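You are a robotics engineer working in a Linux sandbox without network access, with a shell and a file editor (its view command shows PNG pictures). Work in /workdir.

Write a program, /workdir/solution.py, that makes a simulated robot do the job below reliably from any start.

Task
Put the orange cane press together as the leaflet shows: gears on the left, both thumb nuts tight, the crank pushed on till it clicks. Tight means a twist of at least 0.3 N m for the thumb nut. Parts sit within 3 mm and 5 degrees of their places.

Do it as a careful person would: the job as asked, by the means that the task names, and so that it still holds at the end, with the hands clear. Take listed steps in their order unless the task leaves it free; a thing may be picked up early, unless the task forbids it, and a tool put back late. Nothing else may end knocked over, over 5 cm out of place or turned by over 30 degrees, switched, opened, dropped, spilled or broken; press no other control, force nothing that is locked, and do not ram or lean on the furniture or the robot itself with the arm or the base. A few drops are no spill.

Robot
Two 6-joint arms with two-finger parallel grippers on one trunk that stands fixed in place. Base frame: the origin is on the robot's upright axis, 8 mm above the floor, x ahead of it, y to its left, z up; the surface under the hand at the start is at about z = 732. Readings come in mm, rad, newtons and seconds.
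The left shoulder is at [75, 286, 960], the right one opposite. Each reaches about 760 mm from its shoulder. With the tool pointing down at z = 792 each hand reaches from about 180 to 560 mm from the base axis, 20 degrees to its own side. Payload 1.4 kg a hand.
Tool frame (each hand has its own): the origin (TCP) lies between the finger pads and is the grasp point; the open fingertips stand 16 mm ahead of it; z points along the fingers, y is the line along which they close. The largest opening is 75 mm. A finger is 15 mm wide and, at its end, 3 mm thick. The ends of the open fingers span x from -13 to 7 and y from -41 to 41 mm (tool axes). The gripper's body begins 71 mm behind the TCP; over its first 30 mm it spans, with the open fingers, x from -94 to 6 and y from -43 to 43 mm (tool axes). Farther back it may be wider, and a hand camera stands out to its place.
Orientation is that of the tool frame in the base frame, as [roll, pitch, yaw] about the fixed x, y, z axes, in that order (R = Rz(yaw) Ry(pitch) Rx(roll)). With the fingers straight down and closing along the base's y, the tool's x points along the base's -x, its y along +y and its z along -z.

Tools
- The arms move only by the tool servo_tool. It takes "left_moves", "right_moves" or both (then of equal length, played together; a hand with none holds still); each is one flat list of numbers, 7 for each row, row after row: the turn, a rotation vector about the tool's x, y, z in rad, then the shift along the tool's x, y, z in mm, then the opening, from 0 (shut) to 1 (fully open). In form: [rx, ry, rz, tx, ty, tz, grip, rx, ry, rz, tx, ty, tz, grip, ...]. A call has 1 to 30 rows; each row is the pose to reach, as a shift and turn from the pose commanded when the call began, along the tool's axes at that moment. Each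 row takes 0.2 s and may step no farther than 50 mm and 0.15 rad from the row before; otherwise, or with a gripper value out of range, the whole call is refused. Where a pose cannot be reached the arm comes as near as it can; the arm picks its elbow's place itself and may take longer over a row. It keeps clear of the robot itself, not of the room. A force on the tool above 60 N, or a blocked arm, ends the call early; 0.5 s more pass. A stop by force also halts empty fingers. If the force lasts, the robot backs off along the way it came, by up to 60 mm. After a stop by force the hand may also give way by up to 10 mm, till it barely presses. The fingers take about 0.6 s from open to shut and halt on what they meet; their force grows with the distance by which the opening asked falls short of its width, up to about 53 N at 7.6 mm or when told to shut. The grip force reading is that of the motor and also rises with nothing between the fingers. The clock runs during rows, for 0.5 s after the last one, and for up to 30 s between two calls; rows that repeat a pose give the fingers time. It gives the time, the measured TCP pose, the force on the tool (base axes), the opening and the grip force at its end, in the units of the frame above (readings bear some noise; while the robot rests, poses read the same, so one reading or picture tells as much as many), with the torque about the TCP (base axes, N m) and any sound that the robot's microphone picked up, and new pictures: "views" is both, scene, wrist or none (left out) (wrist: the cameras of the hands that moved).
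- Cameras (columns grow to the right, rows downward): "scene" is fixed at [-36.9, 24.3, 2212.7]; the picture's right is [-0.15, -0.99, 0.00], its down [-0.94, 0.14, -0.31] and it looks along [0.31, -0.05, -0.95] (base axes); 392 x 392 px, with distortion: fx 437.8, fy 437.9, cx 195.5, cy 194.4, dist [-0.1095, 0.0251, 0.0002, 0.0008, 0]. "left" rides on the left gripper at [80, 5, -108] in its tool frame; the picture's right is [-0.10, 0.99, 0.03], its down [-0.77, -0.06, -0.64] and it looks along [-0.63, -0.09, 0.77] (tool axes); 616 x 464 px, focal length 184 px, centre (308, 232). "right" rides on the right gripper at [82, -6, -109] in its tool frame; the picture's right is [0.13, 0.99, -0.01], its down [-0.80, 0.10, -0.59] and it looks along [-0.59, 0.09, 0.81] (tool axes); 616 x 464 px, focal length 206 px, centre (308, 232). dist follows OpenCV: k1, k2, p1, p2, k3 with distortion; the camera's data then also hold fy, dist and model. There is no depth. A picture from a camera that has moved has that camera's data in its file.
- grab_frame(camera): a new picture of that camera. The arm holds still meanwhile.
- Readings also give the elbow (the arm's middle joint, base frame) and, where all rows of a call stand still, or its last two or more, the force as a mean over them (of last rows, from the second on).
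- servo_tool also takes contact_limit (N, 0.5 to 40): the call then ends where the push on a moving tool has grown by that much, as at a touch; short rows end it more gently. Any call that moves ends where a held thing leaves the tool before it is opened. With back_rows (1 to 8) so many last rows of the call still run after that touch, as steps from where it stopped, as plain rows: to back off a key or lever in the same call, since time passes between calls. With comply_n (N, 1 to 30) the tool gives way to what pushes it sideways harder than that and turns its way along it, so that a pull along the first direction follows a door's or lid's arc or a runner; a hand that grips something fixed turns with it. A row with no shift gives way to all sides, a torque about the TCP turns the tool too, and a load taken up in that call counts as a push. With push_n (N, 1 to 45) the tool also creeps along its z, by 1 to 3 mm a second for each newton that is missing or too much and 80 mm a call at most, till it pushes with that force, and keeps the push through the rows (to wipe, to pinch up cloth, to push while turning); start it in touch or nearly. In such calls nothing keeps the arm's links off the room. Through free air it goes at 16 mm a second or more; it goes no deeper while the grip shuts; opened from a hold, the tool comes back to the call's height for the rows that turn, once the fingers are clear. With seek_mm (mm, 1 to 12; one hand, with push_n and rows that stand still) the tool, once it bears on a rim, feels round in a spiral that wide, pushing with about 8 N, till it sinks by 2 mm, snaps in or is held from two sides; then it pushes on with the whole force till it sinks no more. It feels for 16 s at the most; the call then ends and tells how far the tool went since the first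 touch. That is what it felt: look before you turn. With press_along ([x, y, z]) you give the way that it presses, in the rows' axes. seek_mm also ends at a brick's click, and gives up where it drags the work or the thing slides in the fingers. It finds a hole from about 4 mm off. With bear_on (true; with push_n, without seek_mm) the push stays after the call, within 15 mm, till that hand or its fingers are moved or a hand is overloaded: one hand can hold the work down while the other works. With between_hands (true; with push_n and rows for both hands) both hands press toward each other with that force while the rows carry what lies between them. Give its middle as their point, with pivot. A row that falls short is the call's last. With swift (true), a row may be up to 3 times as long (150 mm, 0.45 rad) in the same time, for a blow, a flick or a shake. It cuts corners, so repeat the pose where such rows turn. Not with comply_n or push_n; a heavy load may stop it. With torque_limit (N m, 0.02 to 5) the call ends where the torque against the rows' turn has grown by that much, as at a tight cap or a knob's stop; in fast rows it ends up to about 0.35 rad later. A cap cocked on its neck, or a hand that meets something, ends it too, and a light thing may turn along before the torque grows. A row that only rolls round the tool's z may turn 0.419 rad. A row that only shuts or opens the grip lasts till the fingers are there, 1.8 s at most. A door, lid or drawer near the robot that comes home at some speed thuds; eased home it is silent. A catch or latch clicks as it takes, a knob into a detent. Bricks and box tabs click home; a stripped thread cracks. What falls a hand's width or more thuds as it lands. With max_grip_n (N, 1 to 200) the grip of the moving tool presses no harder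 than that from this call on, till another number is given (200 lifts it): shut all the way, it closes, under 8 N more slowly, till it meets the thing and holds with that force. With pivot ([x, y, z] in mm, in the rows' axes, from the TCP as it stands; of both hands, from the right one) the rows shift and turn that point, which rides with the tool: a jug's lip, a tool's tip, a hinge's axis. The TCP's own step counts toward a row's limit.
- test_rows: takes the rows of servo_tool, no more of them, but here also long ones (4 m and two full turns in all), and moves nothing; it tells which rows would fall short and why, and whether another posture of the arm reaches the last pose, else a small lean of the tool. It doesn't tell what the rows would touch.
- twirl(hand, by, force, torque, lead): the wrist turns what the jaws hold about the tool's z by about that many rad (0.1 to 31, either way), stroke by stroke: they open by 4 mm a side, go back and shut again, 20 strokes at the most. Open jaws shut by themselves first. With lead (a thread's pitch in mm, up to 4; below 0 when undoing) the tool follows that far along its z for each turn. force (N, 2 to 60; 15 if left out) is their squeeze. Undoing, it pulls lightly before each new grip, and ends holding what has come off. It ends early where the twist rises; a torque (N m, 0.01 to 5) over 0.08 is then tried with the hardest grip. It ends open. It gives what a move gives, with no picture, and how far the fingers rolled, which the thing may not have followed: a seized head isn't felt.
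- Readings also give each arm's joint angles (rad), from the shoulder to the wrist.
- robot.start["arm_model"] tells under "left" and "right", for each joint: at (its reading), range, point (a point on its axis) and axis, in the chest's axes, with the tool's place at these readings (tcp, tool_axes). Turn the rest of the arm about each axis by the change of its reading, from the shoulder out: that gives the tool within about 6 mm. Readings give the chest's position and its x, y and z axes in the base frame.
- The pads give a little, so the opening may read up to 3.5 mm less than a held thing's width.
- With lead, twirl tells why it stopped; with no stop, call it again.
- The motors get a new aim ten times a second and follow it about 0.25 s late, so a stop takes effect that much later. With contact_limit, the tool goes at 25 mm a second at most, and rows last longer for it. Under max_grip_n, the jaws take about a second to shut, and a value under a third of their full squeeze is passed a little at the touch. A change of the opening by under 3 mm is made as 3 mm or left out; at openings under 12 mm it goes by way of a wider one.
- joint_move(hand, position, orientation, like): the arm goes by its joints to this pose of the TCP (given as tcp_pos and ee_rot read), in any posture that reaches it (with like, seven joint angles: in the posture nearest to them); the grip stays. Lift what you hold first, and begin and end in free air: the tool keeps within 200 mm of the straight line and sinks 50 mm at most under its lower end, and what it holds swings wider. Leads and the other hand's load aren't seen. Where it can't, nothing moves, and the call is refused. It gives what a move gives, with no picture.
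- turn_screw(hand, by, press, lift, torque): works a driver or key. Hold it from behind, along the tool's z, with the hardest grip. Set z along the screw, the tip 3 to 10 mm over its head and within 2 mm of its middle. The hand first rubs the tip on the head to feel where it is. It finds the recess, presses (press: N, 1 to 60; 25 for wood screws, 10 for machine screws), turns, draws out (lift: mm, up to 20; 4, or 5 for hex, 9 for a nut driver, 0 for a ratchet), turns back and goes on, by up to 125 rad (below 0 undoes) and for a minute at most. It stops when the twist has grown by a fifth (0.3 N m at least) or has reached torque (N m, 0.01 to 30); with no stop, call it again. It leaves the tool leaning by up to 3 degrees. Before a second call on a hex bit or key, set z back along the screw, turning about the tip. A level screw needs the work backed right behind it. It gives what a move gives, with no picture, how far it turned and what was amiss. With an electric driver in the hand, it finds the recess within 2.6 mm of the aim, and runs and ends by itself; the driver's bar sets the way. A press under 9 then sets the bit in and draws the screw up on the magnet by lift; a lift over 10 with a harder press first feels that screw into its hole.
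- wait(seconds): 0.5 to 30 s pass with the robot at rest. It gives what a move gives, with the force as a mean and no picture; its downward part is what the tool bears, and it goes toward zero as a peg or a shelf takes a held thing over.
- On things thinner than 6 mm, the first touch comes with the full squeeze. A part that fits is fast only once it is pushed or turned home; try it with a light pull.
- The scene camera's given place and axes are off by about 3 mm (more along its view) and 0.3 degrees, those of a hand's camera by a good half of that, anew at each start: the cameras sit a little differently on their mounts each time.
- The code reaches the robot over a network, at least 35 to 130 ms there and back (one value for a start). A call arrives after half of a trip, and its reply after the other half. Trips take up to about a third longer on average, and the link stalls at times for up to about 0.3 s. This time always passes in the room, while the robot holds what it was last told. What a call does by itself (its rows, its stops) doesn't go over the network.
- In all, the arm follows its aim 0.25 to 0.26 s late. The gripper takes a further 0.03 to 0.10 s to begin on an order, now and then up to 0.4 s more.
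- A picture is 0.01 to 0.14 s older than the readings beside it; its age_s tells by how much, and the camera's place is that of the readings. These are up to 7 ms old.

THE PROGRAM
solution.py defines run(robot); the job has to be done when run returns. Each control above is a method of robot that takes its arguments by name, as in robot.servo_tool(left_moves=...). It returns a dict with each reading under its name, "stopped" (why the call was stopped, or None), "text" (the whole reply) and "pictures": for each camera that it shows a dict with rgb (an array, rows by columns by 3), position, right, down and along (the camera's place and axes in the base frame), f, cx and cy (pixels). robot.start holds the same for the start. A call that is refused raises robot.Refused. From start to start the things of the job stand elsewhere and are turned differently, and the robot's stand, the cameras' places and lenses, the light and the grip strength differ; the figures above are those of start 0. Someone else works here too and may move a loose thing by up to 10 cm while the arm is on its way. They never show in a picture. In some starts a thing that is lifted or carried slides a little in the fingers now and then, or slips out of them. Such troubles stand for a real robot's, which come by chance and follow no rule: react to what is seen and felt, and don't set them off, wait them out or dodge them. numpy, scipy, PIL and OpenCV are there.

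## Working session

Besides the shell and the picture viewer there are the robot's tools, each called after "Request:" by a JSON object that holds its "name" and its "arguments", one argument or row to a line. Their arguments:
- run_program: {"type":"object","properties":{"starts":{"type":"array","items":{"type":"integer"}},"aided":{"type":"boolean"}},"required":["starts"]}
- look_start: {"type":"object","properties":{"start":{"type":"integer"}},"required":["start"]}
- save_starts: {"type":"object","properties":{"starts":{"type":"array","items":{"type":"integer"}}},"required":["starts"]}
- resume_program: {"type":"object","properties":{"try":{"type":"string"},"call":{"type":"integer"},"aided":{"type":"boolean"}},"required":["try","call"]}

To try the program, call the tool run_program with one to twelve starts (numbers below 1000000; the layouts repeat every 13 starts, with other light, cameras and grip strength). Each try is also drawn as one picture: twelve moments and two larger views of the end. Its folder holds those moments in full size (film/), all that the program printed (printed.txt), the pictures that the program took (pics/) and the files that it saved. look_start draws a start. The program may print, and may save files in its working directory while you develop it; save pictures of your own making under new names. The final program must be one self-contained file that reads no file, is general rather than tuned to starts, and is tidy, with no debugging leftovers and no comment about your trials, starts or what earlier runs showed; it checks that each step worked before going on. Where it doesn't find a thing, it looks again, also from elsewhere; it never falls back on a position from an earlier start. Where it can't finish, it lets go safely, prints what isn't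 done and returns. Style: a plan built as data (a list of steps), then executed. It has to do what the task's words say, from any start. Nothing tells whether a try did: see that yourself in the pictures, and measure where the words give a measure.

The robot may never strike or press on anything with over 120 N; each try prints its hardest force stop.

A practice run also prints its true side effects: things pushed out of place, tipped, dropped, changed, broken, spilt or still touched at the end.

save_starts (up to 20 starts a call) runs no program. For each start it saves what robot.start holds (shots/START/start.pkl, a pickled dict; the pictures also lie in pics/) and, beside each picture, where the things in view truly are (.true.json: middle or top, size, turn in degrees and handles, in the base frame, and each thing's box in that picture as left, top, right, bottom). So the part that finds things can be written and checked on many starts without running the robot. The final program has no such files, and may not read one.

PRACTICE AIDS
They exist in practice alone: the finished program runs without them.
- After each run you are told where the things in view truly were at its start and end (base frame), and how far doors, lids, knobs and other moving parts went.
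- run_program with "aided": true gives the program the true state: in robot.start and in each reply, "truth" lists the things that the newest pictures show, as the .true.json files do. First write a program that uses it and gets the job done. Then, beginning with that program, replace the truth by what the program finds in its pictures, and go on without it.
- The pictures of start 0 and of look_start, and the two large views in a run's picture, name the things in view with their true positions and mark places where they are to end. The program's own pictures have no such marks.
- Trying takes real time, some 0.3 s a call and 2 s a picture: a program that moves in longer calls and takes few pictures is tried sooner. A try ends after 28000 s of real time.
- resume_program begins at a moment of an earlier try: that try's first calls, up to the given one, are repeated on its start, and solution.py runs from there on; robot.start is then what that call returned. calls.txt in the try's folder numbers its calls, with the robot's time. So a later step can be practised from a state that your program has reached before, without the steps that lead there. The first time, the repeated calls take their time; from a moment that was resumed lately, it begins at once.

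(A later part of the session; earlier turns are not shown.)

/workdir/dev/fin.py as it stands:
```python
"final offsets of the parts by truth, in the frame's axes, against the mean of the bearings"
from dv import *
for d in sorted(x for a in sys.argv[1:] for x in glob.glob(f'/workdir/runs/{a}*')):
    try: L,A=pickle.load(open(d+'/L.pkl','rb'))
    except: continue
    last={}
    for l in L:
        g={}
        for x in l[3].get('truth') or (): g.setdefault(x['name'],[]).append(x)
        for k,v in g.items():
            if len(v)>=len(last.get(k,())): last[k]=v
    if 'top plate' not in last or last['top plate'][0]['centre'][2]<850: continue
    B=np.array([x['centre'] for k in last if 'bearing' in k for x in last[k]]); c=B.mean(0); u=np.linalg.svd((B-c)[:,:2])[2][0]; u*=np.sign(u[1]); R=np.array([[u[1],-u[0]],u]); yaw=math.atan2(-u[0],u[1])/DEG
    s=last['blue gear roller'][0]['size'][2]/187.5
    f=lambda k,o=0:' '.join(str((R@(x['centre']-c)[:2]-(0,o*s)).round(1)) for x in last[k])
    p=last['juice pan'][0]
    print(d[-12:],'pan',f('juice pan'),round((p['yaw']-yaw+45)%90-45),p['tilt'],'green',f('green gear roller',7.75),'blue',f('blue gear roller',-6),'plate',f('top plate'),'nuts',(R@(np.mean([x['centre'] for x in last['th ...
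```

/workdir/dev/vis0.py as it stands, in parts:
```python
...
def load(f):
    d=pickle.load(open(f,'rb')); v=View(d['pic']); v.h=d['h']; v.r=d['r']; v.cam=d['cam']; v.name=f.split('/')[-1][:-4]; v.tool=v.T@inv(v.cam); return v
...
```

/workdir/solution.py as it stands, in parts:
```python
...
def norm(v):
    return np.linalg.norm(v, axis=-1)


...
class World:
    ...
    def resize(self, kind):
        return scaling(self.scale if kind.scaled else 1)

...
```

View /tmp/l.png

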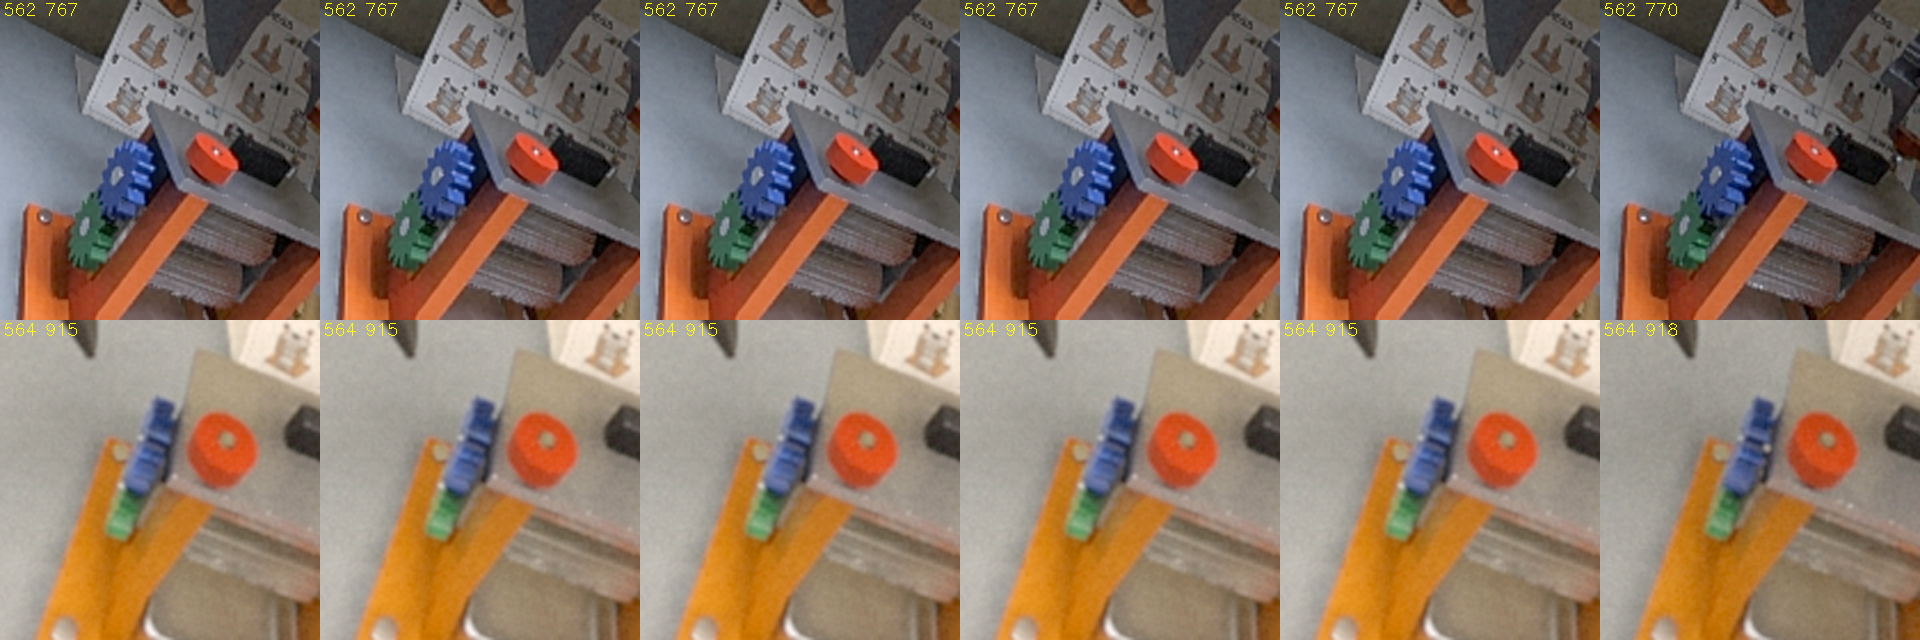

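```bash
cd /workdir/dev && timeout 200 python3 fin.py 0 2>&1 | cut -c1-170 | tail -50; tail -42 ../runs/085_start562/calls.txt | tr '\n' ';'; echo; for s in 556 557 558 559 560 566 561 562 563 564 565 567 568; do f=$(ls ../runs/08[45]_start$s/calls.txt); echo -n "$s: "; tac $f | awk '/grab_frame/{print NR-1; exit}'; done | tr '\n' ' '
```

```text
033_start142 pan [-0.8  2.1] 1 0 green [0.9 0.3] blue [-1.2 -2.8] plate [-0.6 -0.9] nuts [-0.2  0.2]
036_start133 pan [1.2 0.8] -1 3 green [ 0.5 -1.7] blue [-0.3 -3.3] plate [-0.8 -0.1] nuts [-0.3  0.4]
036_start135 pan [ 2.5 -0.9] 0 3 green [0.7 0.1] blue [ 0.3 -2.6] plate [-0.5  0.2] nuts [0.  0.2]
036_start141 pan [-0.7 -0.2] -1 0 green [ 0.  -2.2] blue [-0.4 -0.2] plate [0.4 0.6] nuts [-0.1  0.2]
038_start144 pan [ 1.4 -1.8] -1 0 green [-0. -0.] blue [-0. -3.] plate [-0.5 -0.6] nuts [-0.  -0.2]
038_start145 pan [2.2 0.1] 1 0 green [ 0.3 -0. ] blue [ 0.2 -3.1] plate [0.1 0.8] nuts [-0.3 -0.2]
038_start147 pan [-0.6 -2. ] -2 0 green [ 0.2 -1.2] blue [0.4 1.6] plate [0.3 0. ] nuts [-130.6   36.8]
038_start149 pan [ 2.2 -0.6] 1 0 green [ 0.3 -0.1] blue [-0.3 -3.1] plate [-0.7 -0.7] nuts [0. 0.]
038_start150 pan [-1.5  2.4] 1 0 green [1.2 0.4] blue [ 0.2 -2.9] plate [0.6 1.5] nuts [-0.4  0.5]
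038_start151 pan [-0.2 -1.8] 1 0 green [-0.2  0.6] blue [-0.1 -3. ] plate [0.8 1.2] nuts [-0.2  0.2]
038_start152 pan [1.7 0.2] -1 0 green [ 0.1 -0.2] blue [ 0.1 -2.8] plate [-1.4 -0.6] nuts [0.2 0.3]
038_start153 pan [1.2 0.2] 2 0 green [ 0.9 -1. ] blue [ 0.2 -3.1] plate [ 0.1 -0.7] nuts [-0.3 -0.1]
043_start161 pan [1.9 1.6] -1 0 green [-0.  -0.4] blue [-0.3 -1.1] plate [ 0.8 -0.3] nuts [ 0.3 -0.3]
043_start167 pan [-1.4  1. ] -1 3 green [ 1.4 -1.2] blue [-0.4 -1.1] plate [-0.5 -0.1] nuts [0.  0.3]
043_start168 pan [-0.4 -2.2] 1 0 green [ 0. -0.] blue [-0.1 -1.1] plate [1.4 0.9] nuts [ 0.  -0.2]
043_start173 pan [-1.5  0.3] -1 3 green [1.3 0.1] blue [ 0.7 -1.1] plate [0.5 1.3] nuts [-130.6   36.7]
044_start156 pan [ 2.  -0.8] 0 0 green [ 0.7 -0.2] blue [-0.8 -1.1] plate [1.  1.2] nuts [ 0.  -0.3]
044_start158 pan [4.7 1.5] 0 3 green [-0.   0.1] blue [ 0.7 -1.8] plate [-0.2 -0. ] nuts [-0.7 -0.1]
044_start159 pan [ 0.9 -1.2] 1 0 green [-0.7 -2.7] blue [-0.3 -0.3] plate [-2.   0.9] nuts [-0.5  0.4]
044_start173 pan [ 0.2 -0.5] 1 0 green [ 0.  -0.7] blue [ 0.3 -1.9] plate [1.1 1.5] nuts [0.2 0.5]
045_start209 pan [1.4 0.2] 0 0 green [-0.3 -2. ] blue [0. 1.] plate [-1.6  0.4] nuts [-0.2 -0.2]
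045_start210 pan [ 1.7 -0.5] 0 0 green [-0.3  0.4] blue [0.3 0.5] plate [-1.4  0.2] nuts [-0.9  0.2]
045_start213 pan [-0.5 -1.5] -1 0 green [-0.4 -2.5] blue [-0.7 -0.3] plate [-0.5 -0.5] nuts [-0.  -0.5]
045_start214 pan [2.4 1.4] 0 0 green [ 0.  -0.2] blue [-0.1  0.3] plate [0.3 0.6] nuts [0.3 0.6]
045_start217 pan [1.5 0. ] -2 0 green [ 0.9 -2.5] blue [0. 0.] plate [ 0.4 -0.9] nuts [0.  0.2]
045_start218 pan [0.6 0.9] 2 0 green [ 0.2 -1.3] blue [-0.2 -0.4] plate [ 1.5 -0.2] nuts [-0.1 -0.5]
045_start219 pan [ 1.3 -0.3] -1 0 green [-0.9 -0.9] blue [-0.5 -1. ] plate [-1.6  1. ] nuts [-0.1  0.3]
045_start220 pan [0.3 1.2] 0 0 green [-0.  -1.7] blue [-0.2 -2.7] plate [0.3 1.2] nuts [-0.2  0.2]
047_start217 pan [1.  0.1] -1 0 green [ 0.4 -2.4] blue [0.7 2. ] plate [-0.1 -0.8] nuts [-0.5  0.2]
048_start218 pan [0.6 0.9] 2 0 green [ 0.2 -1.3] blue [1.  1.5] plate [ 1.4 -1.2] nuts [-0.1 -0.5]
049_start222 pan [ 2.4 -1. ] -1 3 green [-0.1 -1.2] blue [0.2 0.8] plate [-0.4  1.2] nuts [-0.  -0.3]
049_start223 pan [ 0.7 -1.4] -2 0 green [ 0.7 -0.3] blue [-0.9  0.5] plate [0.4 0.6] nuts [-0.9 -0.6]
049_start230 pan [ 1.4 -1.1] -1 0 green [-0.2 -2.5] blue [ 0.1 -0.2] plate [ 1.4 -1.1] nuts [0. 0.]
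049_start232 pan [1.8 0.8] 1 0 green [-0.4  0.2] blue [1.1 1. ] plate [-0.3  0. ] nuts [0.2 0.5]
049_start233 pan [-2.1  1.1] 0 0 green [0.6 0.3] blue [-0.7 -0.8] plate [-0.   0.2] nuts [-0.5  0.1]
049_start234 pan [24.   0.9] 0 4 green [-1.3  0.6] blue [ 1.2 -0.2] plate [-1.  1.] nuts [ 0.  -0.5]
049_start240 pan [ 1.4 -1.5] 0 0 green [-0.5  0.5] blue [ 0.9 -0.3] plate [0.6 0.6] nuts [-0.1 -0.1]
049_start244 pan [1.6 0.8] 1 0 green [ 1.2 -1.4] blue [0.9 0.5] plate [ 1.5 -0.2] nuts [-0.1 -0.5]
052_start250 pan [ 1.5 -0.2] -1 0 green [0.8 0.2] blue [ 0.2 -1.3] plate [ 0.4 -1.2] nuts [0.  0.3]
052_start251 pan [-1.9  1.1] 0 3 green [-1.   0.9] blue [ 0.3 -0.2] plate [-0.9  1.1] nuts [0.2 0.2]
052_start252 pan [ 1.2 -0.2] -1 0 green [ 0.3 -1.2] blue [ 0. -1.] plate [-0.8  0.8] nuts [-0.3 -0.2]
052_start253 pan [2.9 0.5] 1 3 green [-0.2 -1.9] blue [ 0.4 -0.6] plate [-1.2 -1.1] nuts [0.1 0.4]
052_start254 pan [0.9 1.2] 1 0 green [0.5 0. ] blue [ 0.5 -1.2] plate [0.9 1.2] nuts [-0.   0.2]
052_start255 pan [-0.5  0.5] 0 0 green [ 0.4 -1. ] blue [-0.4 -1.7] plate [-0.5  0.5] nuts [-0.5 -0.5]
052_start256 pan [1.2 0.9] -1 0 green [-0.4 -1.5] blue [-0.3 -1.1] plate [ 1.2 -0.1] nuts [-0.3  0. ]
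052_start257 pan [0.5 1.1] 0 0 green [ 0.  -1.1] blue [-0.3 -0.2] plate [ 1.2 -1. ] nuts [-0.2 -0.3]
060_start302 pan [1.5 0.7] 0 0 green [-0.1 -1.7] blue [ 0.1 -0.3] plate [-1.4  0.9] nuts [0.  0.3]
062_start308 pan [ 0.9 -1.1] -1 0 green [ 0.4 -1.6] blue [0.6 0.8] plate [0. 0.] nuts [-0.5  0. ]
062_start324 pan [1.  0.1] 1 0 green [-0.5  1.1] blue [-0.7  0.1] plate [-0.9 -1. ] nuts [-0.5 -0. ]
062_start337 pan [1.5 0.1] 1 0 green [-1.   0.1] blue [ 0.9 -0.8] plate [ 0.6 -1. ] nuts [0. 0.]
935 1905.1 s grab_frame;936 1905.3 s grab_frame;937 1906.9 s servo_tool;938 1908.0 s servo_tool;939 1909.2 s servo_tool;940 1910.3 s servo_tool;941 1911.5 s servo_tool;942 1913.7 s servo_tool;943 1915.9 s servo_tool;944 1917.1 s servo_tool;945 1918.2 s servo_tool;946 1919.4 s servo_tool;947 1920.5 s servo_tool;948 1921.7 s servo_tool;949 1922.9 s servo_tool;950 1924.0 s servo_tool;951 1925.2 s servo_tool;952 1926.3 s servo_tool;953 1927.5 s servo_tool;954 1928.7 s servo_tool;955 1929.8 s servo_tool;956 1931.0 s servo_tool;957 1932.1 s servo_tool;958 1933.3 s servo_tool;959 1934.4 s servo_tool;960 1935.6 s servo_tool;961 1936.7 s servo_tool;962 1937.9 s servo_tool;963 1939.0 s servo_tool;964 1940.2 s servo_tool;965 1941.3 s servo_tool;966 1942.5 s servo_tool;967 1943.6 s servo_tool;968 1944.8 s servo_tool;969 1945.9 s servo_tool;970 1947.1 s servo_tool;971 1948.2 s servo_tool;972 1949.5 s servo_tool;973 1951.5 s servo_tool;974 1958.2 s servo_tool;975 1959.5 s servo_tool;976 1964.5 s servo_tool;
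556: 35 557: 19 558: 55 559: 42 560: 29 566: 31 561: 34 562: 40 563: 35 564: 21 565: 32 567: 30 568: 34 
```

```bash
cd /workdir && python3 - <<'EOF'
import json,glob,numpy as np,cv2
out=[]
for s,p in ((561,(500,-105,845)),(562,(464,-50,845)),(564,(480,8,855))):
    fs=sorted(glob.glob(f'/workdir/runs/085_start{s}/pics/*t.json'),key=lambda f:int(f.split('/')[-1].split('_')[0]))
    n=int(fs[-1].split('/')[-1].split('_')[0]); c=[]
    for f in fs:
        i=int(f.split('/')[-1].split('_')[0]); d=json.load(open(f)); v=np.array(p)-d['position']
        z=v@d['along']; u=(d['cx']+d['f']*(v@d['right'])/z, d['cy']+d['f']*(v@d['down'])/z)
        if .42*n<i<.66*n and z>60 and 90<u[0]<526 and 60<u[1]<330 and np.linalg.norm(v)<260: c.append((f,u,i))
    row=[]
    for f,u,i in [c[j] for j in np.linspace(0,len(c)-1,14).astype(int)]:
        im=cv2.imread(f[:-4]+'png'); x,y=map(int,u); y=max(y,90); im=cv2.resize(im[y-90:y+90,x-90:x+90][::-1,::-1],(260,260),interpolation=cv2.INTER_CUBIC); im=(255*(im/255)**.7).astype(np.uint8); cv2.putText(im,f'{s} {i}',(3,15),0,.55,(0,255,255)); row.append(im)
    out+= [np.hstack(row[:7]),np.hstack(row[7:])]
cv2.imwrite('/tmp/l.png',np.vstack(out))
EOF
cmp solution.py dev/solution_084.py && echo ok; head -8 solution.py
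```

```text
ok
"""Puts the cane press together with two soft arms.

Every thing is a small solid model. One Kalman filter fits these models to the edges in the
pictures and so learns where the things are and how far the arms' readings are off. A planner
picks hand and grip for each part, and the steps of PLAN (at the end) are carried out and checked.
Lengths are in mm and angles in rad. Poses are 4 x 4 matrices, single or stacked.
"""
import contextlib
```

View /tmp/l.png

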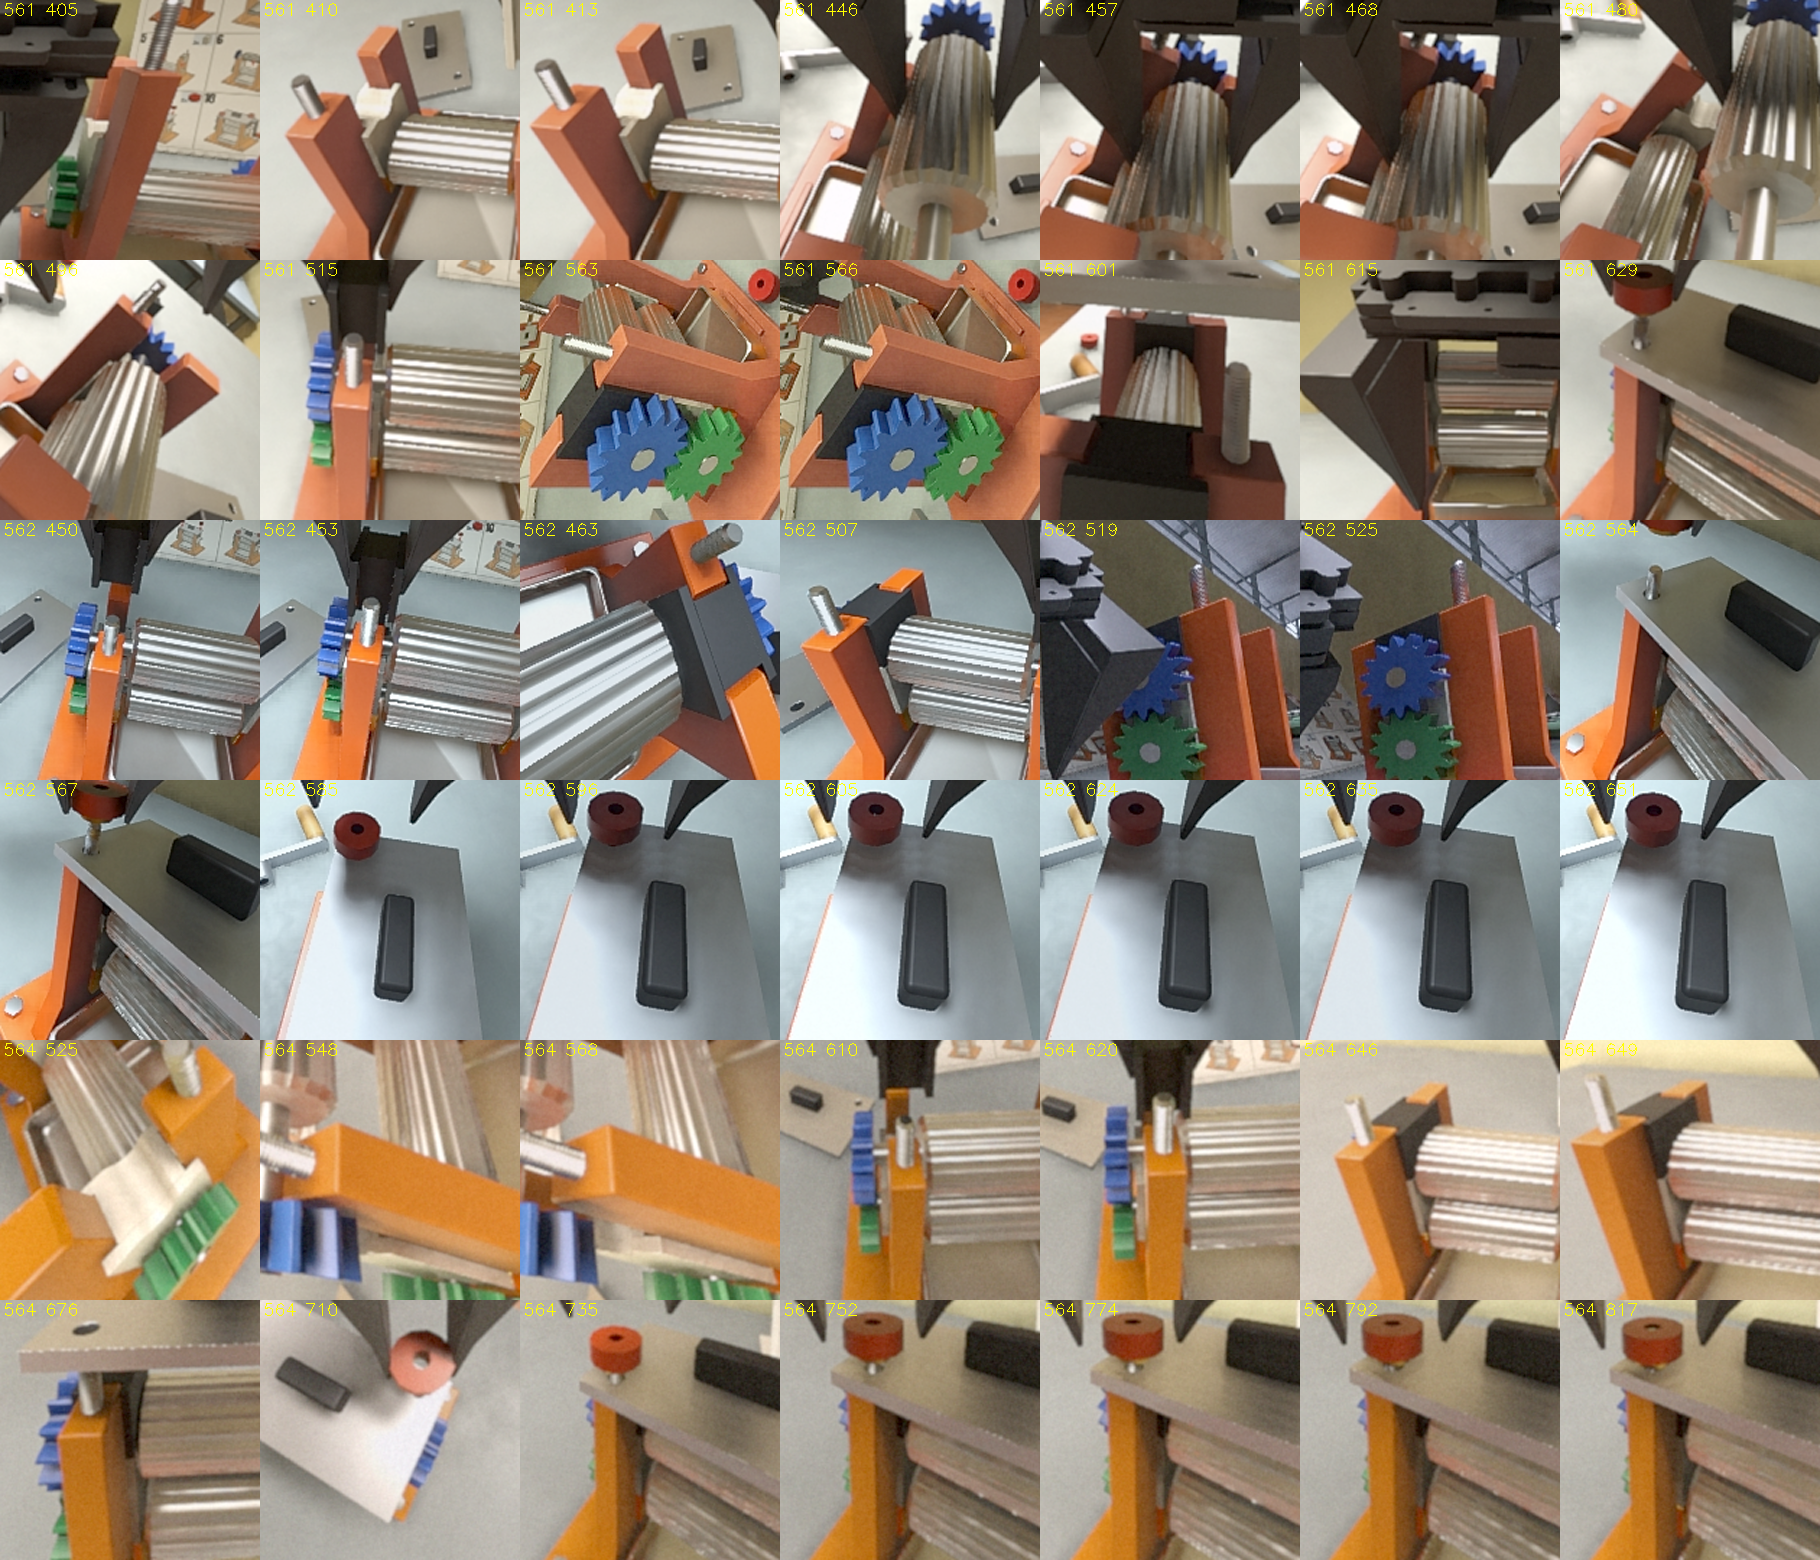

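```bash
cd /workdir && for d in runs/08[45]_*; do cmp solution.py $d/solution.py || echo DIFF $d; done; ls -d runs/08[45]_* | wc -l; wc -l solution.py; grep -c "open(\|pickle\|sys.path\|truth" solution.py
```

```text
13
2498 solution.py
0
```

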